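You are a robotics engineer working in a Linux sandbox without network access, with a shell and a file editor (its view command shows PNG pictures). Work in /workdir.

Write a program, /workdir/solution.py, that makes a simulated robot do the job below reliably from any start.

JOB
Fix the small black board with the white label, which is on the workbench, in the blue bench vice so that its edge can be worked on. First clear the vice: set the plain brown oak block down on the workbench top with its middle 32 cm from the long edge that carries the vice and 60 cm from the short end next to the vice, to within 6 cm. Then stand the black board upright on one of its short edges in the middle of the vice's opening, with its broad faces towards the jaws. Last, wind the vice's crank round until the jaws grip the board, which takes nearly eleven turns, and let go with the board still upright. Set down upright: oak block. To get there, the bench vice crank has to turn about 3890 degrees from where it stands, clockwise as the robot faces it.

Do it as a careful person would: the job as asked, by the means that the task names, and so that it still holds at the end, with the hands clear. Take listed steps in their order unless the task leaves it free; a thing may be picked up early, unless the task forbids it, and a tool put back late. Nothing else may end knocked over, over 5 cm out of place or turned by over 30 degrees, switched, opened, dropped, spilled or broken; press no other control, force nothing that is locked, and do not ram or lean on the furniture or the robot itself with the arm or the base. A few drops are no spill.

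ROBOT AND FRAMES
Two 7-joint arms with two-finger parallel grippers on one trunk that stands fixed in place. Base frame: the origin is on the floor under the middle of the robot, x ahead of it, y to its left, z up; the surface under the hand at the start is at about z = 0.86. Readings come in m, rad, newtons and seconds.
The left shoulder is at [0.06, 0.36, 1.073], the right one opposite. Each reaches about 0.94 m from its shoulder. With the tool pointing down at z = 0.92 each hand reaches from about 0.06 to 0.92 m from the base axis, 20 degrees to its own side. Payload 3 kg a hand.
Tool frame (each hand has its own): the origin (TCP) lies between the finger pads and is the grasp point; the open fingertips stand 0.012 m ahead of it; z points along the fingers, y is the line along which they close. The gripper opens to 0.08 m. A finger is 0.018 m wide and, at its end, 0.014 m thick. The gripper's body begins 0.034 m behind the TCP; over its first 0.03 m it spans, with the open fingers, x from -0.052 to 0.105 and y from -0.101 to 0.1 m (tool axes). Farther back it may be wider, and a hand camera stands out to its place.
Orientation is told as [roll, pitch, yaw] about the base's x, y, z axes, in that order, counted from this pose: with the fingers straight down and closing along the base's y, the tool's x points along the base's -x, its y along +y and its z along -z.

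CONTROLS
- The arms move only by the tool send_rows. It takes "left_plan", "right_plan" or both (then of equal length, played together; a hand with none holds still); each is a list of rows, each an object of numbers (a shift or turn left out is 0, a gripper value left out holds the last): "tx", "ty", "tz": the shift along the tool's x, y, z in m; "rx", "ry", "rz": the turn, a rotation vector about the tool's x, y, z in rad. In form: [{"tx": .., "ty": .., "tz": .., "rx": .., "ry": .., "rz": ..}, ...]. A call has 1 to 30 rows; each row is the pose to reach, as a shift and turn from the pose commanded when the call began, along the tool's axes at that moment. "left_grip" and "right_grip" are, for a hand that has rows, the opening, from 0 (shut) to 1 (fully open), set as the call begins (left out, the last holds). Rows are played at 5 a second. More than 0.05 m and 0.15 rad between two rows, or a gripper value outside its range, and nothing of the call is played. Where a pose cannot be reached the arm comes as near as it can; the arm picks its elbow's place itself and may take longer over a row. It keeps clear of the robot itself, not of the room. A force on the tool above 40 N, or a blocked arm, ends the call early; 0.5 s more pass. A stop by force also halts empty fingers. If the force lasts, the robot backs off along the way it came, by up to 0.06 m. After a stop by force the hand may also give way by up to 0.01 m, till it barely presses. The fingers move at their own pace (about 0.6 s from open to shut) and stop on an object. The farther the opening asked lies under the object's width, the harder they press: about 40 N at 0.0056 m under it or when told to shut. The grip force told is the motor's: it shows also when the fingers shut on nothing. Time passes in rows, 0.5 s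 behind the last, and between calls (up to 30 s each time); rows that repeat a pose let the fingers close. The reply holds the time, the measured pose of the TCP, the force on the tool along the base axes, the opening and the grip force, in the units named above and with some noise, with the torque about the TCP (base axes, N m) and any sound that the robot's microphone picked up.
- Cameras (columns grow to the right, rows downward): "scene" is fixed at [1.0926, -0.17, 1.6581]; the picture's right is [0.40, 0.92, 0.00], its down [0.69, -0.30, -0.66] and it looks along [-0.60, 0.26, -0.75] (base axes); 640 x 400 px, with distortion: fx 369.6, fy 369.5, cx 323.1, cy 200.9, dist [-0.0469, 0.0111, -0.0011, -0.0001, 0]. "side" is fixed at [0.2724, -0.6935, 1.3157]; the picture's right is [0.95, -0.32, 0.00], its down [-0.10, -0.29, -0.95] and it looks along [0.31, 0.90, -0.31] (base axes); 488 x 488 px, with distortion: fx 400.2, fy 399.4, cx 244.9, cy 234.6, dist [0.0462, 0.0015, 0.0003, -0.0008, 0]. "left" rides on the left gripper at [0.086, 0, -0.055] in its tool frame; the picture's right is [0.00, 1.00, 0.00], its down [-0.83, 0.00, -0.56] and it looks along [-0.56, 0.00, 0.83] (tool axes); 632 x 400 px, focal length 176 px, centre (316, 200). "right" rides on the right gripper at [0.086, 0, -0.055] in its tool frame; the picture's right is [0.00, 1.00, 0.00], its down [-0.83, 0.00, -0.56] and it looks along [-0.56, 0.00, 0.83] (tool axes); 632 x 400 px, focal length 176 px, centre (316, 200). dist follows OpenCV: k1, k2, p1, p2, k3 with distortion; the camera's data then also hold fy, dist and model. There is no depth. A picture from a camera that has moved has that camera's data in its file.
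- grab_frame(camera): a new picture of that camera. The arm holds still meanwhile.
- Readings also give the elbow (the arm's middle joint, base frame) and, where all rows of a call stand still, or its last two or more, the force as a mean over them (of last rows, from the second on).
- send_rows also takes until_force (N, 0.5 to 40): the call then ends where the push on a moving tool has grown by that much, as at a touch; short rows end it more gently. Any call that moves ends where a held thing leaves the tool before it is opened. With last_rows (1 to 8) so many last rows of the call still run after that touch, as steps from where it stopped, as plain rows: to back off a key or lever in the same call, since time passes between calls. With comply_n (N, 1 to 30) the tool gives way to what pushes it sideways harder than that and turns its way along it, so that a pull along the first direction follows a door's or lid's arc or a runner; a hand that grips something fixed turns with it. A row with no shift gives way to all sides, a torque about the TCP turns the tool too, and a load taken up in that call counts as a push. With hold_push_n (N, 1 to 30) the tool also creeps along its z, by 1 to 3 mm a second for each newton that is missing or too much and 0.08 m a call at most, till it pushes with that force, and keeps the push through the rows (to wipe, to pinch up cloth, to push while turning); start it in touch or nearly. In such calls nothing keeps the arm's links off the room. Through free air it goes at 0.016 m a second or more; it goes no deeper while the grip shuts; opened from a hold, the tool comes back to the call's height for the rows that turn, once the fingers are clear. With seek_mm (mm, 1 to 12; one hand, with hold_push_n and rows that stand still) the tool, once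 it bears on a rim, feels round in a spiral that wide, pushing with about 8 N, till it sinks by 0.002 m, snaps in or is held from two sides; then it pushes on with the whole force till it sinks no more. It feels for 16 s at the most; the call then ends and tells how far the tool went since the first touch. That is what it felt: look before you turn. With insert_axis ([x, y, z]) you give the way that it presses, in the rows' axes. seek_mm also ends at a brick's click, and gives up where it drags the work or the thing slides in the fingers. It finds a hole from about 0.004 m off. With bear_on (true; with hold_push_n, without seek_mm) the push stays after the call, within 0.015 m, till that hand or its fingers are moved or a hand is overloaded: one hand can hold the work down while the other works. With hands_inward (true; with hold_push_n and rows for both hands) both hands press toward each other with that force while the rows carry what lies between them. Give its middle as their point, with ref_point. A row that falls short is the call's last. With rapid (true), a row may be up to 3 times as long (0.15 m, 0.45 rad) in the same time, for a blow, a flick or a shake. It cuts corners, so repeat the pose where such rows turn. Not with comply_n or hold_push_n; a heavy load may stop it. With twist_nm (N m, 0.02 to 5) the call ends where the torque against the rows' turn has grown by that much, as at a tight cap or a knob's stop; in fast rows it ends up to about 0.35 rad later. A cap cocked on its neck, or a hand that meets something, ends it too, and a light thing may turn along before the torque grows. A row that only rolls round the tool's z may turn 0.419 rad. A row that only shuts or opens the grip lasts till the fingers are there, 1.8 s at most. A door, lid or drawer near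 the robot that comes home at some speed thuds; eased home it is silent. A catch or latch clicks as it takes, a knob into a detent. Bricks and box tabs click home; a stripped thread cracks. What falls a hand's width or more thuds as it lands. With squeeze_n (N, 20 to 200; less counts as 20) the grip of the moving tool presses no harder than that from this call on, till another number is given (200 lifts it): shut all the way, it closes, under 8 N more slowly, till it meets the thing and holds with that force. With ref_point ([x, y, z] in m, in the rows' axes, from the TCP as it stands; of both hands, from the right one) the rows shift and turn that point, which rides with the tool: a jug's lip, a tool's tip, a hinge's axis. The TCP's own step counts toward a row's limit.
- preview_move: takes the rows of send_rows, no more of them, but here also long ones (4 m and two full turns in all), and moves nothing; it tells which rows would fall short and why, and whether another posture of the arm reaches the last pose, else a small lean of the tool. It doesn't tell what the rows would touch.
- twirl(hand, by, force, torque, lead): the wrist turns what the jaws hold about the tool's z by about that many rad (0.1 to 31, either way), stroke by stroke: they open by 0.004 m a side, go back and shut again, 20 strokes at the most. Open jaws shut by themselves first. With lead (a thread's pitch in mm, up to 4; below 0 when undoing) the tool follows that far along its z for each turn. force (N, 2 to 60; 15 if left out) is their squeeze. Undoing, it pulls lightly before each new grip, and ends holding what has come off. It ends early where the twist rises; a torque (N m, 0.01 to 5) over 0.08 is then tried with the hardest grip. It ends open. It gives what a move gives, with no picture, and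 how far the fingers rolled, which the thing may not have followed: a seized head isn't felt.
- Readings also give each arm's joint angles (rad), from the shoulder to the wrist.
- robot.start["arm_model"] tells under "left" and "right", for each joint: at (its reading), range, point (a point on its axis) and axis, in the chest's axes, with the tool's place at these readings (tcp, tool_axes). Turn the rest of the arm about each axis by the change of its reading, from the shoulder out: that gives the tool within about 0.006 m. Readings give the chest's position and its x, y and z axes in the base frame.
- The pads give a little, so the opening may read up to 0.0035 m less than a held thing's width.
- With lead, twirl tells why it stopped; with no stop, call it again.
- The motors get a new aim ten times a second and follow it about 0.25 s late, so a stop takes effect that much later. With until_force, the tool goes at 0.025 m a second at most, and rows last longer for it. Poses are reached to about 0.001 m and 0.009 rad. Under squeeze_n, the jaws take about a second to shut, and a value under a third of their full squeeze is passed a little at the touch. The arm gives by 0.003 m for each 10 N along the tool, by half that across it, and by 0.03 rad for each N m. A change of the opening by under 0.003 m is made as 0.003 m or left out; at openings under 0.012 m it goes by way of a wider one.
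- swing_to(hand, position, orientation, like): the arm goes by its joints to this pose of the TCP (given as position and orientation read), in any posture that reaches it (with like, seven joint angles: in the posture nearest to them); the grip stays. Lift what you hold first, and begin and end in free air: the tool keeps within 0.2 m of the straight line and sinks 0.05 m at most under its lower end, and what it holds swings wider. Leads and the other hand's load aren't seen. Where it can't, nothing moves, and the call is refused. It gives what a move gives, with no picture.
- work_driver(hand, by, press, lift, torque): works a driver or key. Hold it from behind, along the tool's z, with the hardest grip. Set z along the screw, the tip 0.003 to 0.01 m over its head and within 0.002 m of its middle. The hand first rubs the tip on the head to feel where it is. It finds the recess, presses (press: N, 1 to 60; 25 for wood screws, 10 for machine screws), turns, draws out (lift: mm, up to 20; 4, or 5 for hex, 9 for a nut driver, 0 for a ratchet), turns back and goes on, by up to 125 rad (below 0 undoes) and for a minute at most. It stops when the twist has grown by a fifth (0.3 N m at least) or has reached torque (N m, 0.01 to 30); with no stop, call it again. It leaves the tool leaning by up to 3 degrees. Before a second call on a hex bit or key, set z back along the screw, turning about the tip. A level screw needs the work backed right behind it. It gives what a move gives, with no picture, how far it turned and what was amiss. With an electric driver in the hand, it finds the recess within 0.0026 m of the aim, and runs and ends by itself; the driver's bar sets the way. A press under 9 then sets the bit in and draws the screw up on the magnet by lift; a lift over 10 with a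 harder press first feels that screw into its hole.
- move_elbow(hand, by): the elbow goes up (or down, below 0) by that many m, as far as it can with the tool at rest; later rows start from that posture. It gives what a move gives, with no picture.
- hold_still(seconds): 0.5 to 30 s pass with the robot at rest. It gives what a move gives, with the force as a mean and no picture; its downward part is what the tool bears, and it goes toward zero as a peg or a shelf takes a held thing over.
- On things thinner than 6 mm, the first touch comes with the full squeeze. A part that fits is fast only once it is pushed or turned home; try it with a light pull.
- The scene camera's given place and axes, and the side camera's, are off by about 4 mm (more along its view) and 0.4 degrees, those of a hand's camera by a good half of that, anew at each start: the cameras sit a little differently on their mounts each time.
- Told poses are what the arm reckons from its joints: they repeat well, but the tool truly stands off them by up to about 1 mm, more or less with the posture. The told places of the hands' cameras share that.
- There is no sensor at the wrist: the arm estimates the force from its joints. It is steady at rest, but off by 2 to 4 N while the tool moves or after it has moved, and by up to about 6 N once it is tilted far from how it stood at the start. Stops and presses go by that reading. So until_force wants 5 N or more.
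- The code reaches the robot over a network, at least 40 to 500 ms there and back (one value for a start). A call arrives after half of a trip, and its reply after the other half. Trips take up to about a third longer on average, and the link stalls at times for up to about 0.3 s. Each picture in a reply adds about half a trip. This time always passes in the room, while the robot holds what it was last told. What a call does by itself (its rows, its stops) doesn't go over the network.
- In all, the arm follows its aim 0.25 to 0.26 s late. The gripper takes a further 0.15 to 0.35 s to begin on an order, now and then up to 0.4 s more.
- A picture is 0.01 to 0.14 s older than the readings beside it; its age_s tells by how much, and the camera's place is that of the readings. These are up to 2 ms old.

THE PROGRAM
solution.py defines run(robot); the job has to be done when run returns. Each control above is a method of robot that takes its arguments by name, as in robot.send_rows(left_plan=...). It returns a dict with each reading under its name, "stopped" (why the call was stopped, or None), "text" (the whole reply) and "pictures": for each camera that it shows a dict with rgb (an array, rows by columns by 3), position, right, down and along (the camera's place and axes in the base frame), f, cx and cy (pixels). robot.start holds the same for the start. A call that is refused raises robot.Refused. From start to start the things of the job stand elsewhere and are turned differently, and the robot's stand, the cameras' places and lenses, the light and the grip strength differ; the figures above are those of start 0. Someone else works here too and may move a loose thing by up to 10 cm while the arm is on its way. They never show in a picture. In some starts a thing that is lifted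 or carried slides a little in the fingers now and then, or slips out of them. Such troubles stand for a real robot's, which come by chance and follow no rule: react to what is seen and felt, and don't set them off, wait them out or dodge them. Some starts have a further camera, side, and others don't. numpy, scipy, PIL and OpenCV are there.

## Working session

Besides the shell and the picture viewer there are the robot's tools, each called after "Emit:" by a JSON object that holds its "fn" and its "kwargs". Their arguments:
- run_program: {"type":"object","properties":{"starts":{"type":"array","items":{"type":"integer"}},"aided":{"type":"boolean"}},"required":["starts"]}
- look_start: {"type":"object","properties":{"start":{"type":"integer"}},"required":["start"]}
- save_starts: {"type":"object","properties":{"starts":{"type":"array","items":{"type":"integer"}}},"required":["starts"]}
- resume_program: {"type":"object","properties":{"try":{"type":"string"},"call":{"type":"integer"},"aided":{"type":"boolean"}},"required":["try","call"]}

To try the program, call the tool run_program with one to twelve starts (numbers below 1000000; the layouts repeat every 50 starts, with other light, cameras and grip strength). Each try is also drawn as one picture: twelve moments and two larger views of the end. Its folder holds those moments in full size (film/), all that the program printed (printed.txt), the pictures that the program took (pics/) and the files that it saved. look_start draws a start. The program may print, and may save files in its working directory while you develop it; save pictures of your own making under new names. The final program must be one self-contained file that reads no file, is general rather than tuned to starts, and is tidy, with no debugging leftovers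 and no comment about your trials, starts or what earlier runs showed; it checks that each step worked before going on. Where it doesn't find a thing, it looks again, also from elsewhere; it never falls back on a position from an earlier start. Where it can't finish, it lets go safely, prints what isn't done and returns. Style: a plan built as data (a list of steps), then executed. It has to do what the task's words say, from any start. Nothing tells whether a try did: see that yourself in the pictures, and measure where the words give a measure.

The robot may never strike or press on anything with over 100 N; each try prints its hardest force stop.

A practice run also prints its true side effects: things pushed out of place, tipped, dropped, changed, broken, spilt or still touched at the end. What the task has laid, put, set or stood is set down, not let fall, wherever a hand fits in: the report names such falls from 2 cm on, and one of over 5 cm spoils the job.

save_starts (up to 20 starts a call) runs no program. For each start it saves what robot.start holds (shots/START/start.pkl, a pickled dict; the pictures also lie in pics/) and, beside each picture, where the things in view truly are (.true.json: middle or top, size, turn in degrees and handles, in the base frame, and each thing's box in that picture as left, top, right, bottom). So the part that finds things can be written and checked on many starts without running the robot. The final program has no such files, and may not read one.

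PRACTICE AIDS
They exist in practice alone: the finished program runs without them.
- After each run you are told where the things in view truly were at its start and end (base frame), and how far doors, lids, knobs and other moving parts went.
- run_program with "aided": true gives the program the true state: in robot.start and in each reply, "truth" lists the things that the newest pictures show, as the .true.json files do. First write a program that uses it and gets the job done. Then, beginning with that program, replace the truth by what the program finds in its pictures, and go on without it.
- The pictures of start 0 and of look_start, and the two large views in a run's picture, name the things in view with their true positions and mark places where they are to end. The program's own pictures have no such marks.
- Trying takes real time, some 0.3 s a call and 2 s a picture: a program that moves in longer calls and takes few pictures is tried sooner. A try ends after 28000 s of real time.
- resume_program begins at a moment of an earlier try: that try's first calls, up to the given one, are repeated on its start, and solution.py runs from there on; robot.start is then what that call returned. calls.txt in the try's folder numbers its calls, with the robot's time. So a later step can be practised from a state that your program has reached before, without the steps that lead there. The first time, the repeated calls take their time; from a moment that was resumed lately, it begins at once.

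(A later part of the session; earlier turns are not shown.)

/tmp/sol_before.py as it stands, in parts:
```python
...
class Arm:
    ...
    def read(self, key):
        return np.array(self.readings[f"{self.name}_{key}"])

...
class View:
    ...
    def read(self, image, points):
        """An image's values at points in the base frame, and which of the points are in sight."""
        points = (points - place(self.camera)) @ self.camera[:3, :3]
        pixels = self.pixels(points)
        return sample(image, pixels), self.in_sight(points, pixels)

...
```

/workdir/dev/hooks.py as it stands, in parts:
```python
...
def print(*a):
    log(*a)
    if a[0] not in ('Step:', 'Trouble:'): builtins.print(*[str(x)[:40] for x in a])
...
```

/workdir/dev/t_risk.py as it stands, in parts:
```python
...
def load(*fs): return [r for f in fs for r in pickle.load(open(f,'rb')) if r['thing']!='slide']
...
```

View /tmp/ends_022.png

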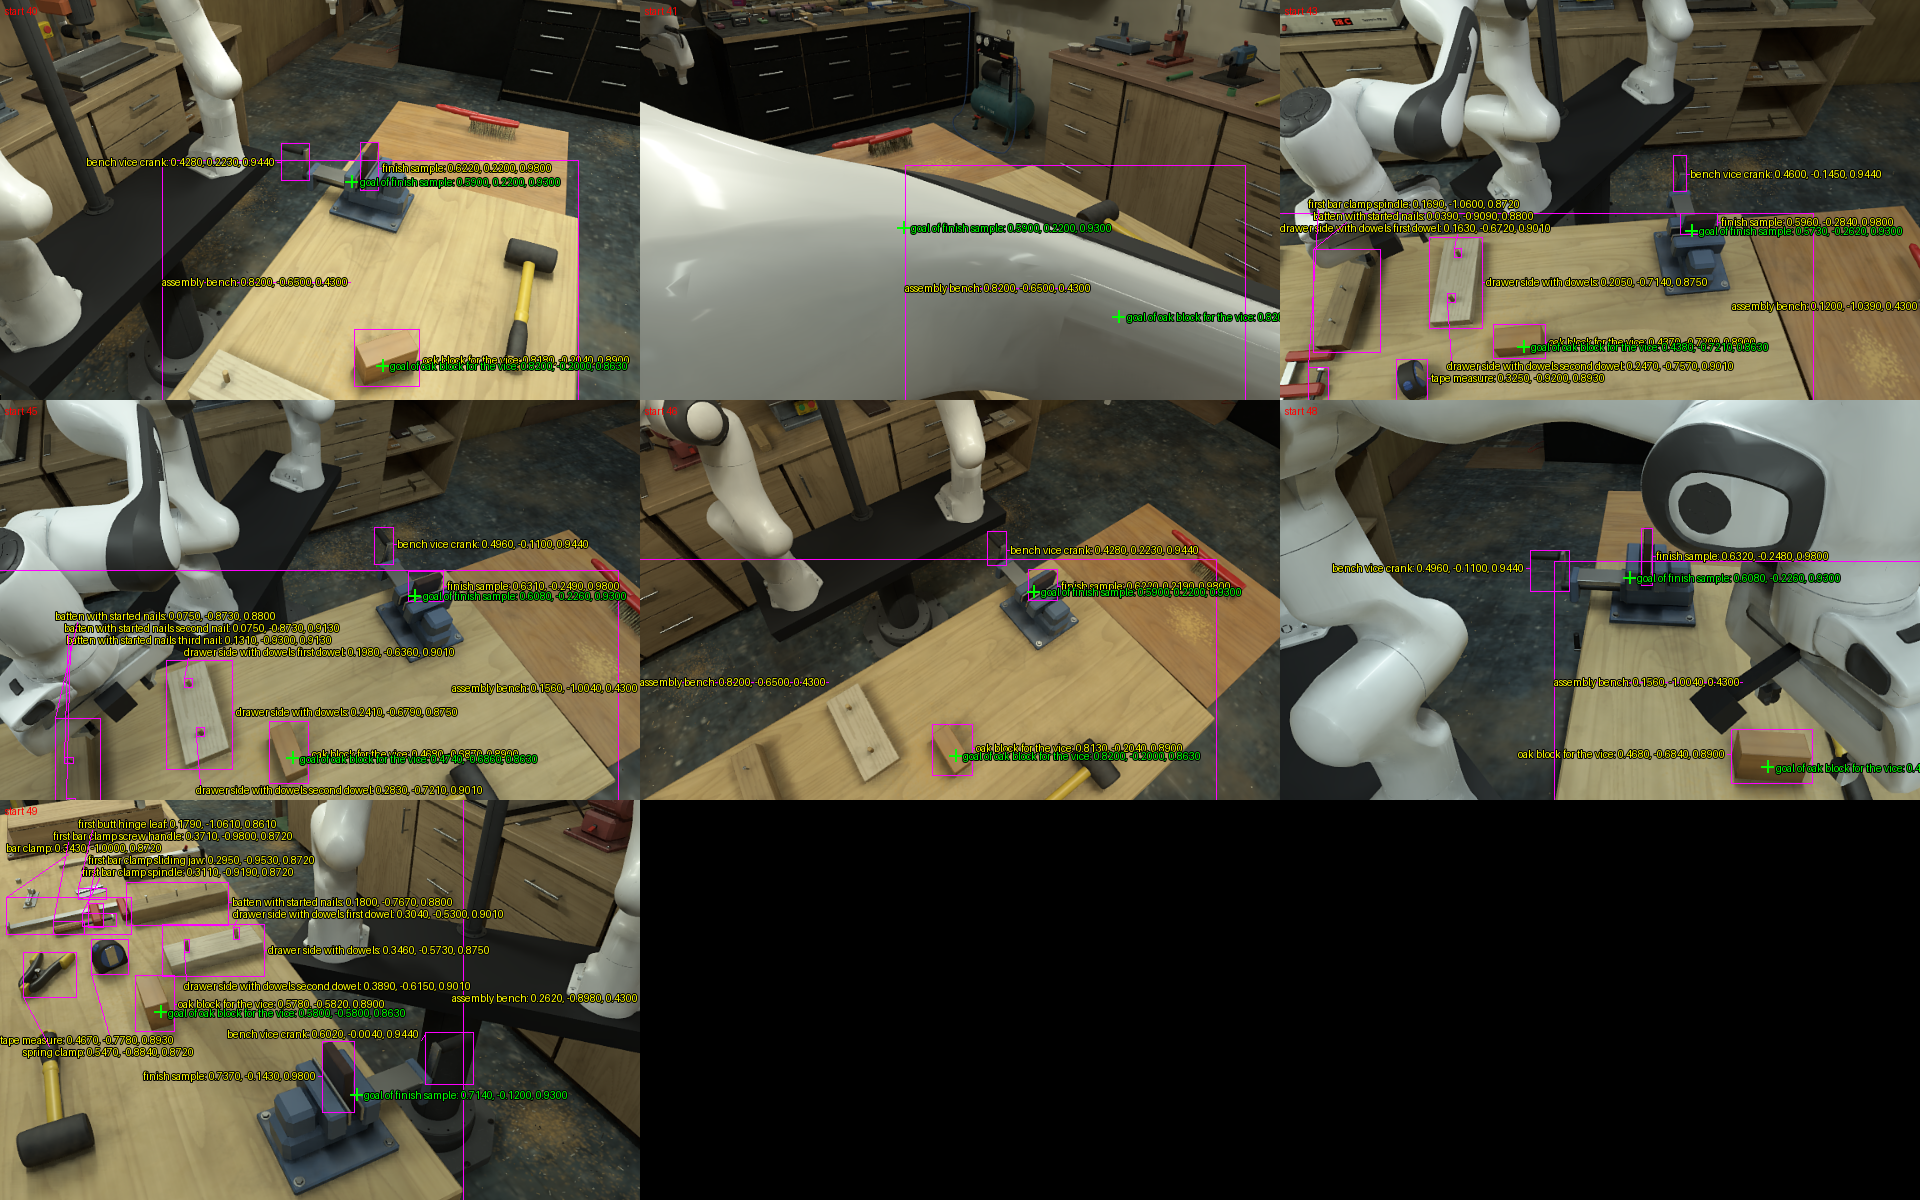

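```bash
cd /workdir; sed -n 1,70p solution.py; echo ...; grep -n -E "^(def|class) |^    def " solution.py | wc -l; sed -n 1500,1680p solution.py
```

```text
"""Clear a bench vice, stand the black board in it and wind it shut.

Poses are 4 x 4 matrices in the robot's base frame, lengths are metres and angles radians.
The vice's frame lies on the bench top under the middle of the open jaws: x runs along the
screw away from the crank and z points up. The frame of a loose thing lies in its middle,
with x along its length.
"""
import heapq
from collections import defaultdict, namedtuple
from contextlib import suppress
from itertools import chain, count, product

import cv2
import numpy as np
from scipy import ndimage
from scipy.spatial.transform import Rotation

DEG = np.pi / 180
X, Y, Z = np.eye(3)
HANDS = ("left", "right")


class Trouble(Exception):
    """A step did not go as planned; the message says what was seen or felt."""


# ---------------------------------------------------------------- geometry

def shift(x=0.0, y=0.0, z=0.0):
    pose = np.eye(4)
    pose[:3, 3] = x, y, z
    return pose


def turn(axis, angle=1.0):
    pose = np.eye(4)
    pose[:3, :3] = Rotation.from_rotvec(np.multiply(axis, angle)).as_matrix()
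    return pose


def lean(tilt):
    """The tool with its camera towards -x and its fingers down, leaning towards +x by tilt."""
    return turn(Y, np.pi - tilt)


def inverse(pose):
    return np.linalg.inv(pose)


def apply(pose, points):
    """Points (n, 3) carried by one pose, or by each of a stack of poses."""
    return np.asarray(points) @ np.swapaxes(pose[..., :3, :3], -1, -2) + pose[..., None, :3, 3]


def place(pose):
    return pose[..., :3, 3]


def heading(direction):
    return np.arctan2(direction[1], direction[0])


def wrap(angle):
    return (angle + np.pi) % (2 * np.pi) - np.pi


def tool_angles(pose):
    """The tool's roll, pitch and yaw as the robot tells them."""
    return Rotation.from_matrix((pose @ lean(0))[:3, :3]).as_euler("xyz")

...
184
        elif self.board_lies_flat() and (route := self.plan_slide()):
            self.slides_tried += 1
            self.slide("black board", route)
        elif self.board_lies_flat() and self.can_take_board(["oak block"]):
            self.set_aside("oak block", [BASE])
        else:
            self.slides_tried += 1
            self.set_aside("black board", [BASE, TOP, END, OTHER_END])

    def can_take_board(self, absent):
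        return bool(self.plan_pick(absent) or self.plan_slide(absent, absent))

    def plan_pick(self, absent=()):
        """A route that stands the board in the vice, as if some boxes were absent."""
        board, ignore = self.box("black board"), ["black board", *absent]
        holds = end_holds(BOARD, (0, 180), (34, 40, 46)) if self.board_lies_flat() else self.free_holds("black board")
        way = self.load_way(place(board.pose), place(self.vice), ignore)
        options = carries(board, holds, standing(self.vice) @ SYMMETRIES, way)
        return self.planner.best_route(options, ignore, floor=-0.33 - 0.15 * self.slides_tried)

    def plan_slide(self, absent=(), absent_later=()):
        """A route that slides the board to where it can be picked up later, as if some boxes were absent."""
        board, ignore, later = self.box("black board"), ["black board", *absent], ["black board", *absent_later]
        spots, yaw = self.bench.points(WORK_PLACES, BOARD.half[2]), yaw_of(board.pose)
        picks, holds, goals = [], end_holds(BOARD, [0], [40], [0]), standing(self.vice) @ SYMMETRIES[:2]
        for via, spot, length in self.planner.slides(place(board.pose), spots, ignore):
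            way = self.load_way(spot, place(self.vice), later)
            for spin in np.radians([-90, -60, -30, 0, 30, 60]):
                stations = [level(via, yaw), level(spot, yaw + spin)]
                if self.planner.room_for(BOARD.at(stations[-1]), later) > 0.03:
                    picks += [pick._replace(detail=stations, cost=pick.cost + 0.7 * length + 0.08 * abs(spin))
                              for pick in carries(BOARD.at(stations[-1]), holds, goals, way)]
        tried = set()
        for pick in self.planner.routes(picks, later, floor=-0.8):
            if id(pick.detail) not in tried and len(tried) < 25:
                tried.add(id(pick.detail))
                options = slide_choices(top_of(board), pick.detail, SLIDE_OPENING)
                if route := self.planner.best_route(options, ignore, floor=-0.65):
                    return route
        return None

    # ------------------------------------------------------------ the crank

    def wind(self):
        """Wind the vice shut. The moving jaw pushes the board along, so it has to be looked at again."""
        ahead, aside, _ = place(inverse(self.vice) @ self.poses["black board"])
        self.checked = False
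        try:
            self.work_crank(STROKE, self.crank_is_tight)
        finally:
            farthest = HALF_OPENING - BOARD.half[2]
            pushed = min(max(ahead, self.jaw_travel - farthest), farthest)
            self.note("black board", standing(self.vice @ shift(pushed, aside)))

    def plan_crank(self, span):
        """A route on which an arm can take the crank all round in strokes."""
        self.planner.boxes["sweep"] = CRANK_SWEEP.at(self.vice)
        options = choices(lambda *hold: crank_keys(self.vice, self.phase, span, *hold),
                          np.radians(np.arange(-135, 136, 15)), np.radians([45, 60, 75, 90]), (0, np.pi),
                          opening=CRANK_OPENING)
        route = self.planner.best_route(options, CRANK)
        del self.planner.boxes["sweep"]
        return route

    def work_crank(self, span, is_done):
        """Find the crank's handle and take it round in strokes until a check is met."""
        route = self.plan_crank(span)
        arm, self.screw = self.enter(route), self.vice
        phases = self.phase + np.radians(np.arange(-30, 31))
        self.phase = self.sight.crank_phase([self.sight.look(arm.name)], self.vice, phases)
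        grasp = on_handle(self.screw, self.phase, *route.detail)
        arm.move(back(grasp, 0.06), opening=0.05)
        try:
            if arm.touch(grasp, 10.0):
                raise Trouble("a finger met the crank's handle end-on")
            while not is_done():
                self.stroke(arm, span, *route.detail)
        finally:
            arm.aim = arm.pose
            arm.grip(0.05)
            arm.play(densify([arm.aim, back(arm.aim, 0.06)], 0.015, ROW_TURN))
            self.note_vice(self.vice)

    def stroke(self, arm, span, roll, *hold):
        """Grip the handle and take it round by a span, near the end by feel; then let go and roll back."""
        if span > 0 and self.wound > WIND_ANGLE + np.pi:
            raise Trouble("the jaws have closed on nothing")
        arm.play([arm.aim], 0.0)
        if abs(arm.opening - HANDLE_WIDTH) > 0.004:
            raise Trouble(f"the fingers shut to {arm.opening * 1000:.0f} mm instead of on the crank's handle")
        by_feel = span > 0 and self.wound + span > WIND_ANGLE - 90 * DEG
        parts = np.linspace(0, span, 25 if by_feel else 9)
        stopped = arm.play([on_handle(self.screw, self.phase + part, roll + part, *hold) for part in parts[1:]],
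                           **({"until_force": self.tightening_force} if by_feel else {}))
        _, across, over = place(inverse(crank_pose(self.screw, self.phase)) @ arm.pose)
        self.phase += np.arctan2(-over, -across) if stopped else span
        if arm.opening < HANDLE_WIDTH / 2:
            self.tightening_force *= 0.85
            raise Trouble("the crank's handle slipped out of the fingers")
        if stopped and (not by_feel or self.wound < WIND_ANGLE - 50 * DEG):
            raise Trouble(f"the crank was stopped after {self.wound / DEG:.0f} degrees ({stopped})")
        self.tight = bool(stopped)
        if not stopped:
            # The hand gives way to the crank, which shows where the screw truly lies.
            outward = -crank_pose(self.screw, self.phase)[:3, 1]
            self.screw = shift(*0.4 * (np.hypot(across, over) - CRANK_RADIUS) * outward) @ self.screw
            return_way = [on_handle(self.screw, self.phase, roll + part, *hold) for part in np.linspace(span, 0, 9)[1:]]
            arm.play([arm.aim] * 3 + return_way, CRANK_OPENING)

    def inspect(self):
        for thing in ("black board", "oak block"):
            self.verify(thing)
        self.checked = True

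    def finish(self):
        for arm in self.arms:
            self.park(arm)
        self.parked = True

    # ------------------------------------------------------------ the checks

    def is_surveyed(self):
        return self.oak_goal is not None

    def oak_is_placed(self):
        oak = self.poses["oak block"]
        return ("oak block" in self.laid and oak is not None and oak[2, 2] > 0.98
                and np.linalg.norm(place(oak) - self.oak_goal) < OAK_TOLERANCE)

    def board_lies_flat(self):
        board = self.poses["black board"]
        return board is not None and abs(board[2, 2]) > 0.995 and board[2, 3] < BENCH_HEIGHT + BOARD.half[2] + 0.004

    def board_is_standing(self):
        if self.poses["black board"] is None or "black board" not in self.laid:
            return False
        board = inverse(self.vice) @ self.poses["black board"]
        upright, square = abs(board[2, 0]) > 0.99, abs(board[0, 2]) > 0.95
        return upright and square and abs(board[0, 3]) < 0.04 and abs(board[1, 3]) < 0.012

    def jaws_are_open(self):
        return self.wound < 1.5 * STROKE

    def crank_is_tight(self):
        return self.tight

    def is_inspected(self):
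        return self.checked

    def hands_are_clear(self):
        return self.parked


Step = namedtuple("Step", "aim action is_done")
PLAN = [
    Step("find the vice, the bench's edges and the things", Job.survey, Job.is_surveyed),
    Step("set the oak block down at its place", Job.move_oak, Job.oak_is_placed),
    Step("stand the black board in the vice", Job.stand_board, Job.board_is_standing),
    Step("see that both stand right, before and after winding", Job.inspect, Job.is_inspected),
    Step("wind the crank until the jaws grip the board", Job.wind, Job.crank_is_tight),
    Step("take the hands clear", Job.finish, Job.hands_are_clear),
]


def run(robot):
    """Works at the first step of the plan that is not yet seen to be done, until none is left."""
    job, setbacks = Job(robot), 0
    for actions in count():
        pending = [step for step in PLAN if not step.is_done(job)]
        if not pending:
            return print("The board stands gripped in the vice, and the oak block is at its place.")
        if actions == MOST_ACTIONS or setbacks == MOST_SETBACKS:
            return print("Not done:", "; ".join(step.aim for step in pending))
        print("Step:", pending[0].aim)
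        try:
            pending[0].action(job)
            setbacks = 0
        except (Trouble, robot.Refused) as trouble:
            print("Trouble:", trouble)
            job.let_go()
            setbacks += 1
```

```bash
cd /workdir; sed -n 1300,1500p solution.py
```

```text
        if on_bench:
            arm.move(up(arm.aim, 0.001))
        arm.grip(0.0)
        if abs(arm.opening - width) > 0.005:
            raise Trouble(f"the fingers shut to {arm.opening * 1000:.0f} mm instead of on the {thing}")

    def set_down(self, arm, thing, carry, hold):
        """Lower a load until it is felt to stand. The board topples easily, so its seat in the fingers is measured."""
        width, is_board = arm.opening, thing == "black board"
        for _ in range(3):
            hold = self.sight.held(arm, hold) if is_board else hold
            rest = carry.goal @ hold
            if self.planner.hand_gap(rest, width, [thing]) < 0:
                raise Trouble(f"the {thing} has slid too far in the fingers")
            arm.move(up(rest, carry.way[-1, 2] - carry.goal[2, 3]))
            touched = arm.touch(up(rest, 0.035), step=0.005) or arm.touch(up(rest, -0.02))
            if arm.opening < width - 0.005:
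                raise Trouble(f"the {thing} slipped out")
            if touched and arm.pose[2, 3] < rest[2, 3] + (0.006 if is_board else 0.04):
                return
            arm.move(up(rest, carry.way[-1, 2] - carry.goal[2, 3]), step=0.015)
        raise Trouble(f"the {thing} was not felt to stand at the right height")

    def let_go(self):
        """After trouble: open the fingers, draw away, and prefer another route next time."""
        if self.route:
            self.planner.failed_keys.append(self.route.keys[1])
        for arm in self.arms:
            arm.aim = arm.pose
            if arm.opening < 0.01:
                arm.play(densify([arm.aim, up(arm.aim, 0.04)], 0.015, ROW_TURN))
            if arm.opening < FULL_OPENING - 0.003:
                arm.grip(min(arm.opening + 0.03, FULL_OPENING))
            if self.planner.is_hemmed_in(arm):
                arm.play(densify([arm.aim, above(back(arm.aim, 0.01), 0.07)], 0.015, ROW_TURN))
            arm.aim = arm.pose

    def set_aside(self, thing, lies):
        """Take a thing to a free, handy place, to rest in the first of some lies that can be reached; else drag it."""
        box, spots, holds = self.box(thing), self.bench.points(WORK_PLACES, 0.01), self.free_holds(thing)
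        self.awkward_poses.append(box.pose)

        def cost(goal):
            distance, angle = apart(np.array(self.awkward_poses), goal)
            return 0.5 * awkwardness(goal) + ((distance < 0.08) & (angle < 45 * DEG)).sum()

        for lie in lies:
            fitting, options = [hold for hold in holds if points_down(lie @ hold)][:24], []
            for spot in self.handy_spots(thing, spots):
                middle = [*spot[:2], BENCH_HEIGHT + np.abs(lie[2, :3]) @ box.half]
                goals = level_poses([middle], np.radians(np.arange(0, 360, 60))) @ lie
                options += carries(box, fitting, goals, self.load_way(place(box.pose), spot, [thing]), cost)
            if route := self.planner.best_route(options, [thing]):
                return self.carry(thing, route)
        self.drag(thing, spots)

    def handy_spots(self, thing, spots):
        """Some spots with room round them, in easy reach, and away from where a thing could not be handled."""
        room = np.min([self.planner.free_radius(spots, [thing]),
                       *(other.distance(spots) / 1.5 for other in self.sight.thing_boxes(but=thing))], 0)
        reach = np.min([np.linalg.norm((spots - arm.chain.points[0])[:, :2], axis=1) for arm in self.arms], 0)
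        failures = sum(np.linalg.norm(spots - place(pose), axis=1) < 0.08 for pose in self.awkward_poses)
        drawbacks = (np.abs(reach - HANDY_REACH) + 0.3 * np.linalg.norm(spots - spots.mean(0), axis=1)
                     + 0.05 * (NEAR_EDGE + failures) - 4 * np.minimum(room, 0.10))
        return spots[np.argsort(drawbacks)[:12:3]]

    def drag(self, thing, spots):
        """Draw a thing that the fingers cannot get round towards the middle of the work places."""
        top = top_of(self.box(thing))
        ways = [way for way in self.planner.slides(np.array([*top[:2], spots[0, 2]]), spots, [thing]) if way[2] > 0.07]
        ways.sort(key=lambda way: way[2] + 1.5 * np.linalg.norm(way[1] - spots.mean(0)))
        options = [choice for via, goal, _ in ways[:12]
                   for choice in slide_choices(top, [shift(*via), shift(*goal)], 0.0)]
        if route := self.planner.best_route(options, [thing]):
            return self.slide(thing, route)
        self.forget(thing)
        raise Trouble(f"no arm has a clear way to the {thing}")

    def slide(self, thing, route):
        """Draw a thing over the bench with the fingertips."""
        arm = self.enter(route)
        self.confirm(thing, arm)
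        _, contact, *stations, _ = slide_keys(top_of(self.box(thing)), *route.detail)
        self.forget(thing)
        arm.move(up(contact, 0.04), opening=route.opening)
        if not arm.touch(up(contact, -0.012)):
            raise Trouble(f"the fingertips did not meet the {thing}")
        down = (-Z @ arm.aim[:3, :3]).tolist()
        stations = [up(station, arm.aim[2, 3] - contact[2, 3]) for station in stations]
        stopped = arm.play(densify([arm.aim, *stations], 0.01, 0.07), hold_push_n=8, insert_axis=down)
        arm.aim = arm.pose
        if stopped:
            raise Trouble(f"sliding the {thing} was stopped ({stopped})")
        self.note(thing, stations[-1] @ inverse(contact) @ self.last_poses[thing])
        self.forget(thing)
        arm.move(up(arm.aim, 0.10), step=0.02)
        self.search(thing)

    # ------------------------------------------------------------ the survey

    def survey(self):
        """Find the vice roughly in the first pictures, then measure it and the bench from close by."""
        views = {camera: self.sight.admit(camera, picture) for camera, picture in self.first_pictures.items()}
        self.first_pictures = {}
        if not views:
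            for arm in self.arms:
                arm.play(densify([arm.aim, up(arm.aim, 0.02) @ turn(Z, 0.3)], 0.02, ROW_TURN))
            views = {camera: self.sight.look(camera) for camera in ("scene", *HANDS)}
        vice = self.sight.find_vice(list(views.values()))
        if vice is None:
            raise Trouble("the vice does not show")
        self.note_vice(vice)
        self.planner.boxes["bench"] = Bench(vice, -0.1, 1.0).box
        self.note("oak block", vice @ shift(z=JAW_TOP + OAK.half[2]))
        view = self.view(place(vice @ shift(-0.02)), *VIEWPOINTS[0])
        vice = self.sight.measure_vice(view, vice)
        phases = np.radians(np.arange(-180, 180, 2))
        self.phase = self.first_phase = self.sight.crank_phase([view, *map(views.get, HANDS)], vice, phases)
        self.note_vice(vice)
        self.bench = self.sight.measure_bench(view, vice)
        self.planner.boxes.update(bench=self.bench.box, clutter=self.bench)
        self.note("oak block", vice @ shift(z=JAW_TOP + OAK.half[2]))
        self.search("black board")
        self.verify("oak block", view)
        for hand in HANDS:
            self.map_clutter(views[hand])
        self.oak_goal = self.bench.points([(OAK_FROM_EDGE, OAK_FROM_END)], OAK.half[2])[0]

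    # ------------------------------------------------------------ the oak block

    def move_oak(self):
        if self.poses["oak block"] is None:
            self.search("oak block")
        elif not (route := self.plan_oak()):
            self.set_aside("oak block", [BASE, END, OTHER_END, SIDE, OTHER_SIDE, TOP])
        elif slide := self.plan_making_way(route.detail.goal):
            self.slides_tried += 1
            self.slide("black board", slide)
        else:
            self.carry("oak block", route)
        if "oak block" in self.searched:
            self.tell_top()

    def tell_top(self):
        """The oak block may have tumbled: look at the faces that may be its top."""
        alike, grains = self.poses["oak block"] @ SYMMETRIES[::2], [0.0, 0.0]
        for index, oak in enumerate(alike):
            if oak[2, 2] > -0.5:
                facing = heading(-oak[:3, 2]) - yaw_of(self.vice)
                side, tilt = (0.0, -15 * DEG) if oak[2, 2] > 0.9 else (facing, 25 * DEG)
                with suppress(Trouble):
                    view = self.view(place(oak @ shift(z=OAK.half[2])), 0.21, side, tilt)
                    grains[index] = self.sight.top_grain(view, oak)
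        self.note("oak block", alike[np.argmax(grains)])

    def plan_making_way(self, goal):
        """A route that slides the board away, if the oak block at its goal would keep the hands from it."""
        if not self.board_lies_flat():
            return None
        self.planner.boxes["oak's place"] = OAK.at(goal)
        route = None if self.can_take_board(["oak block"]) else self.plan_slide(["oak's place"], ["oak block"])
        del self.planner.boxes["oak's place"]
        return route

    def way_off_jaws(self, oak):
        """Low along the jaws and past their end, so that the block cannot tumble towards the bench's edge."""
        ahead, aside, height = place(inverse(self.vice) @ up(oak, 0.015))
        points = apply(self.vice, [(ahead, aside, height), (ahead, self.bench.inward * PAST_JAWS, height)])
        return np.vstack([points, self.load_way(points[-1], self.oak_goal, ["oak block"])[1:]])

    def plan_oak(self):
        oak, ignore = self.box("oak block"), ["oak block"]
        nudges = [np.zeros(3), *(0.025 * turn(Z, angle)[:3, 0] for angle in np.arange(8) * 45 * DEG)]
        goals = level_poses(self.oak_goal + nudges, yaw_of(self.vice) + np.arange(8) * 45 * DEG)
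        upright = oak.pose[2, 2] > 0.9
        on_jaws = upright and oak.pose[2, 3] > BENCH_HEIGHT + JAW_TOP + OAK.half[2] - 0.003
        way = self.way_off_jaws(oak.pose) if on_jaws else self.load_way(place(oak.pose), self.oak_goal, ignore)

        def cost(goal):
            room = self.planner.room_for(OAK.at(goal), ignore)
            return 4 * np.linalg.norm(place(goal) - self.oak_goal) + 30 * max(0, 0.04 - room)

        def route_with(holds):
            return self.planner.best_route(carries(oak, holds, goals, way, cost), ignore)

        if upright and (route := route_with(middle_holds())):
            return route
        return route_with(list(filter(points_down, self.free_holds("oak block")))[:12])

    # ------------------------------------------------------------ the board

    def stand_board(self):
        if self.poses["black board"] is None:
            self.search("black board")
        elif not self.jaws_are_open():
            self.tight = self.checked = False
            self.forget("black board")
            self.work_crank(-STROKE, self.jaws_are_open)
        elif route := self.plan_pick():
            self.carry("black board", route)
        elif self.board_lies_flat() and (route := self.plan_slide()):
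```

```bash
cd /workdir; f=$(ls shots/*/pics/*scene*.true.json | head -1); python3 - "$f" <<'E'
import json,sys
d=json.load(open(sys.argv[1]))
L=d if isinstance(d,list) else d.get('things',d)
for t in (L if isinstance(L,list) else L.items()):
    s=json.dumps(t)
    if 'oak' in s or 'finish' in s: print(s[:700])
E
ls runs/022_start44/pics | head -60; ls runs/022_start44/film; grep -n -i -E "upside|way up|tumbl|roll(ed|s) over" solution.py
```

```text
{"name": "oak block for the vice", "centre": [0.59, 0.27, 1.01], "size": [0.1, 0.045, 0.06], "yaw": 0.0, "tilt": 0, "foot_top_z": [0.98, 1.04], "box": [384, 154, 425, 202]}
{"name": "finish sample", "centre": [0.831, 0.057, 0.868], "size": [0.1, 0.07, 0.016], "yaw": -126.0, "tilt": 0, "foot_top_z": [0.86, 0.876], "box": [345, 301, 394, 343]}
000_left.json
000_left.png
000_right.json
000_right.png
000_scene.json
000_scene.png
000_side.json
000_side.png
005_right.json
005_right.png
008_right.json
008_right.png
010_right.json
010_right.png
014_right.json
014_right.png
030_right.json
030_right.png
035_right.json
035_right.png
043_left.json
043_left.png
050_right.json
050_right.png
056_left.json
056_left.png
063_right.json
063_right.png
074_right.json
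074_right.png
076_right.json
076_right.png
080_right.json
080_right.png
084_right.json
084_right.png
088_right.json
088_right.png
104_right.json
104_right.png
107_right.json
107_right.png
112_right.json
112_right.png
117_right.json
117_right.png
131_right.json
131_right.png
133_right.json
133_right.png
135_right.json
135_right.png
140_right.json
140_right.png
145_right.json
145_right.png
171_right.json
171_right.png
173_right.json
173_right.png
00_0s.png
01_48s.png
02_73s.png
03_145s.png
04_210s.png
05_297s.png
06_373s.png
07_511s.png
08_711s.png
09_927s.png
10_1028s.png
11_1156s.png
1025:    def tumbled_poses(thing, views, point):
1034:    def fit(self, thing, views, pose, tumbled=False):
1036:        box, outline = THINGS[thing], Outline([THINGS[thing]], 0.01 if tumbled else 0.005)
1037:        freedoms = np.diag([1, 1, 1, 25, 20, 20]) if tumbled else level_freedoms(pose, 0.05)
1038:        pose, fit, seen = refine(views, outline, thing, pose, freedoms, 0.005, 0.0006 if tumbled else 0.0003)
1041:        score = fit * ramp(seen / (1 + tumbled), 0.3, 0.6) * ramp(share(views, thing, box.at(pose)), 0.5, 0.8)
1048:    def best_fit(self, thing, views, poses, tumbled=False):
1056:            found.append(self.fit(thing, views, best, tumbled))
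1067:            tumbled = self.best_fit(thing, views, self.tumbled_poses(thing, views, point), True)
1068:            if tumbled[0] > score + 0.06:
1069:                return tumbled
1444:        """The oak block may have tumbled: look at the faces that may be its top."""
1465:        """Low along the jaws and past their end, so that the block cannot tumble towards the bench's edge."""
```

```bash
cd /workdir; cp solution.py dev/solution_final.py; tail -n 2 runs/022_start44/calls.txt; tail -n 2 runs/022_start47/calls.txt
cat > solution.py <<'E'
def run(robot):
    for camera in ("scene", "right"):
        reply = robot.grab_frame(camera=camera)
        for thing in reply["truth"]:
            if thing["name"].startswith(("oak", "finish")):
                print(camera, {k: v for k, v in thing.items() if k != "box"})
E
```

```text
463 1152.7 s grab_frame
464 1156.0 s swing_to
379 968.6 s swing_to
380 970.6 s swing_to
```

Emit:
{"fn": "resume_program", "kwargs": {"try": "022_start44", "call": 464, "aided": true}}

```text
start 44: the program ran to its end; ended at 1157 s after 2 calls; force stops 0; side effects: none; picture: runs/023_start44/film.png
truly, at the start (base frame, m): oak block for the vice middle [0.714, -0.12, 1.01], turned -45.0 degrees; assembly bench middle [0.262, -0.898, 0.43], turned -45.0 degrees; finish sample middle [0.631, -0.216, 0.868], turned -52.0 degrees; vice throat top [0.714, -0.12, 0.93], turned -45.0 degrees; bench vice crank middle [0.569, -0.037, 0.9], turned to 0.0 degrees (shut 0.0, open 4680.0); bench vice moving jaw middle [0.671, -0.077, 0.939], slid to 0.0 (shut 0.0, open 0.078); drawer side with dowels second dowel middle [0.389, -0.615, 0.901], slid to 0.0 (shut 0.0, open 0.016); drawer side with dowels first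 dowel middle [0.304, -0.53, 0.901], slid to 0.0 (shut 0.0, open 0.016); drawer side with dowels middle [0.347, -0.573, 0.875], turned -45.0 degrees
truly, at the end (base frame, m): oak block for the vice middle [0.578, -0.553, 0.89], turned -90.0 degrees; assembly bench middle [0.262, -0.898, 0.43], turned -45.0 degrees; finish sample middle [0.737, -0.142, 0.98], turned 45.0 degrees; vice throat top [0.714, -0.12, 0.93], turned -45.0 degrees; bench vice crank middle [0.602, -0.003, 0.944], turned to 3866.2 degrees (shut 0.0, open 4680.0); batten with started nails middle [0.181, -0.767, 0.88], turned -45.0 degrees; first bar clamp spindle middle [0.311, -0.919, 0.872], slid to 0.0 (shut 0.0, open 0.02); drawer side with dowels second dowel middle [0.389, -0.615, 0.901], slid to 0.0 (shut 0.0, open 0.016); tape measure middle [0.467, -0.778, 0.893], turned -25.0 degrees; first bar clamp sliding jaw middle [0.295, -0.953, 0.872], slid to -0.0 (shut 0.0, open 0.16); bar clamp middle [0.344, -1.0, 0.872], turned -45.0 degrees; drawer side with dowels first dowel middle [0.304, -0.53, 0.901], slid to 0.0 (shut 0.0, open 0.016); drawer side with dowels middle [0.347, -0.573, 0.875], turned -45.0 degrees; first bar clamp screw handle middle [0.372, -0.979, 0.872], turned to 0.0 degrees (shut 0.0, open 2880.0); spring clamp middle [0.548, -0.883, 0.872], turned 15.0 degrees; first butt hinge leaf middle [0.18, -1.061, 0.861], turned to 0.0 degrees (shut 0.0, open 175.0)
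truly, parts that move: bench vice crank turns from 0 (shut) to 4680 (open) degrees: 0 at the start, 0 to 3866.3 on the way, 3866.2 at the end; bench vice moving jaw slides from 0 (shut) to 78 (open) mm: 0 at the start, 0 to 64.4 on the way, 64.4 at the end; drawer side with dowels second dowel slides from 0 (shut) to 16 (open) mm: 0 at the start, 0 to 0 on the way, 0 at the end; drawer side with dowels first dowel slides from 0 (shut) to 16 (open) mm: 0 at the start, 0 to 0 on the way, 0 at the end; first bar clamp spindle slides from 0 (shut) to 20 (open) mm: 0 at the start, 0 to 0 on the way, 0 at the end; first bar clamp sliding jaw slides from 0 (shut) to 160 (open) mm: -0 at the start, -0 to -0 on the way, -0 at the end; first bar clamp screw handle turns from 0 (shut) to 2880 (open) degrees: 0 at the start, 0 to 0 on the way, 0 at the end; first butt hinge leaf turns from 0 (shut) to 175 (open) degrees: 0 at the start, 0 to 0 on the way, 0 at the end
scene {'name': 'oak block for the vice', 'centre': [0.578, -0.553, 0.89], 'size': [0.1, 0.045, 0.06], 'yaw': -90.0, 'tilt': 0, 'foot_top_z': [0.86, 0.92]}
scene {'name': 'finish sample', 'centre': [0.737, -0.142, 0.98], 'size': [0.1, 0.07, 0.016], 'yaw': 45.0, 'tilt': 90, 'foot_top_z': [0.93, 1.03]}
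right {'name': 'oak block for the vice', 'centre': [0.578, -0.553, 0.89], 'size': [0.1, 0.045, 0.06], 'yaw': -90.0, 'tilt': 0, 'foot_top_z': [0.86, 0.92]}
right {'name': 'finish sample', 'centre': [0.737, -0.142, 0.98], 'size': [0.1, 0.07, 0.016], 'yaw': 45.0, 'tilt': 90, 'foot_top_z': [0.93, 1.03]}
```

Emit:
{"fn": "resume_program", "kwargs": {"try": "022_start47", "call": 380, "aided": true}}

```text
start 47: the program ran to its end; ended at 972 s after 2 calls; force stops 0; side effects: none; picture: runs/024_start47/film.png
truly, at the start (base frame, m): oak block for the vice middle [0.59, 0.22, 1.01], turned 0.0 degrees; assembly bench middle [0.82, -0.65, 0.43], turned 0.0 degrees; finish sample middle [0.809, 0.084, 0.868], turned -8.0 degrees; vice throat top [0.59, 0.22, 0.93], turned 0.0 degrees; bench vice crank middle [0.428, 0.176, 0.9], turned to 0.0 degrees (shut 0.0, open 4680.0); bench vice moving jaw middle [0.529, 0.22, 0.939], slid to 0.0 (shut 0.0, open 0.078); drawer side with dowels first dowel middle [0.59, -0.36, 0.901], slid to 0.0 (shut 0.0, open 0.016)
truly, at the end (base frame, m): oak block for the vice middle [0.821, -0.199, 0.89], turned 0.0 degrees; assembly bench middle [0.82, -0.65, 0.43], turned 0.0 degrees; finish sample middle [0.622, 0.22, 0.98], turned -91.0 degrees; vice throat top [0.59, 0.22, 0.93], turned 0.0 degrees; bench vice crank middle [0.428, 0.223, 0.944], turned to 3865.5 degrees (shut 0.0, open 4680.0)
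truly, parts that move: bench vice crank turns from 0 (shut) to 4680 (open) degrees: 0 at the start, 0 to 3865.6 on the way, 3865.5 at the end; bench vice moving jaw slides from 0 (shut) to 78 (open) mm: 0 at the start, 0 to 64.4 on the way, 64.4 at the end; drawer side with dowels first dowel slides from 0 (shut) to 16 (open) mm: 0 at the start, 0 to 0 on the way, 0 at the end; batten with started nails first nail slides from 0 (shut) to 20 (open) mm: 0 at the start, 0 to 0 on the way, 0 at the end; drawer side with dowels second dowel slides from 0 (shut) to 16 (open) mm: 0 at the start, 0 to 0 on the way, 0 at the end; first bar clamp spindle slides from 0 (shut) to 20 (open) mm: 0 at the start, 0 to 0 on the way, 0 at the end; first bar clamp sliding jaw slides from 0 (shut) to 160 (open) mm: -0 at the start, -0 to -0 on the way, -0 at the end; first bar clamp screw handle turns from 0 (shut) to 2880 (open) degrees: 0 at the start, 0 to 0 on the way, 0 at the end
scene {'name': 'oak block for the vice', 'centre': [0.821, -0.199, 0.89], 'size': [0.1, 0.045, 0.06], 'yaw': 0.0, 'tilt': 0, 'foot_top_z': [0.86, 0.92]}
scene {'name': 'finish sample', 'centre': [0.622, 0.22, 0.98], 'size': [0.1, 0.07, 0.016], 'yaw': -91.0, 'tilt': 90, 'foot_top_z': [0.93, 1.03]}
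right {'name': 'oak block for the vice', 'centre': [0.821, -0.199, 0.89], 'size': [0.1, 0.045, 0.06], 'yaw': 0.0, 'tilt': 0, 'foot_top_z': [0.86, 0.92]}
right {'name': 'finish sample', 'centre': [0.622, 0.22, 0.98], 'size': [0.1, 0.07, 0.016], 'yaw': -91.0, 'tilt': 90, 'foot_top_z': [0.93, 1.03]}
```

```bash
cd /workdir; cp dev/solution_final.py solution.py; wc -l solution.py; for d in runs/021_start209 runs/022_start40 runs/022_start49; do cmp solution.py $d/solution.py && echo "identical to $d"; done; python3 -c "import ast;t=ast.parse(open('solution.py').read());print([n.name for n in t.body if isinstance(n,ast.FunctionDef)][-1])"; grep -c truth solution.py; grep -h Trouble runs/021_start*/printed.txt runs/022_start*/printed.txt | cut -c1-110; grep -l Trouble runs/021_start*/printed.txt runs/022_start*/printed.txt
```

```text
1680 solution.py
identical to runs/021_start209
identical to runs/022_start40
identical to runs/022_start49
run
0
Trouble: the right arm ended 371 mm short (stopped in row 7 (right hand): the held thing left the tool; the co
Trouble: the right arm ended 20 mm short (stopped in row 4 (right hand): the held thing left the tool; the com
Trouble: the right arm ended 41 mm short (stopped in row 24 (right hand): the held thing left the tool; the co
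Trouble: the fingers shut to 0 mm instead of on the oak block
Trouble: the right arm ended 119 mm short (stopped in row 13 (right hand): the held thing left the tool; the c
Trouble: the right arm could not swing over (it found no way there; nothing moved)
Trouble: the crank's handle slipped out of the fingers
Trouble: the right arm ended 370 mm short (stopped in row 6 (right hand): the held thing left the tool; the co
Trouble: the right arm ended 80 mm short (stopped in row 5 (right hand): the held thing left the tool; the com
Trouble: the oak block was not felt to stand at the right height
Trouble: the right arm ended 223 mm short (stopped in row 15 (right hand): the held thing left the tool; the c
Trouble: the oak block slipped out
Trouble: the right arm ended 122 mm short (stopped in row 14 (right hand): the held thing left the tool; the c
runs/021_start207/printed.txt
runs/021_start209/printed.txt
runs/021_start213/printed.txt
runs/021_start214/printed.txt
runs/021_start234/printed.txt
runs/022_start42/printed.txt
runs/022_start44/printed.txt
runs/022_start47/printed.txt
```

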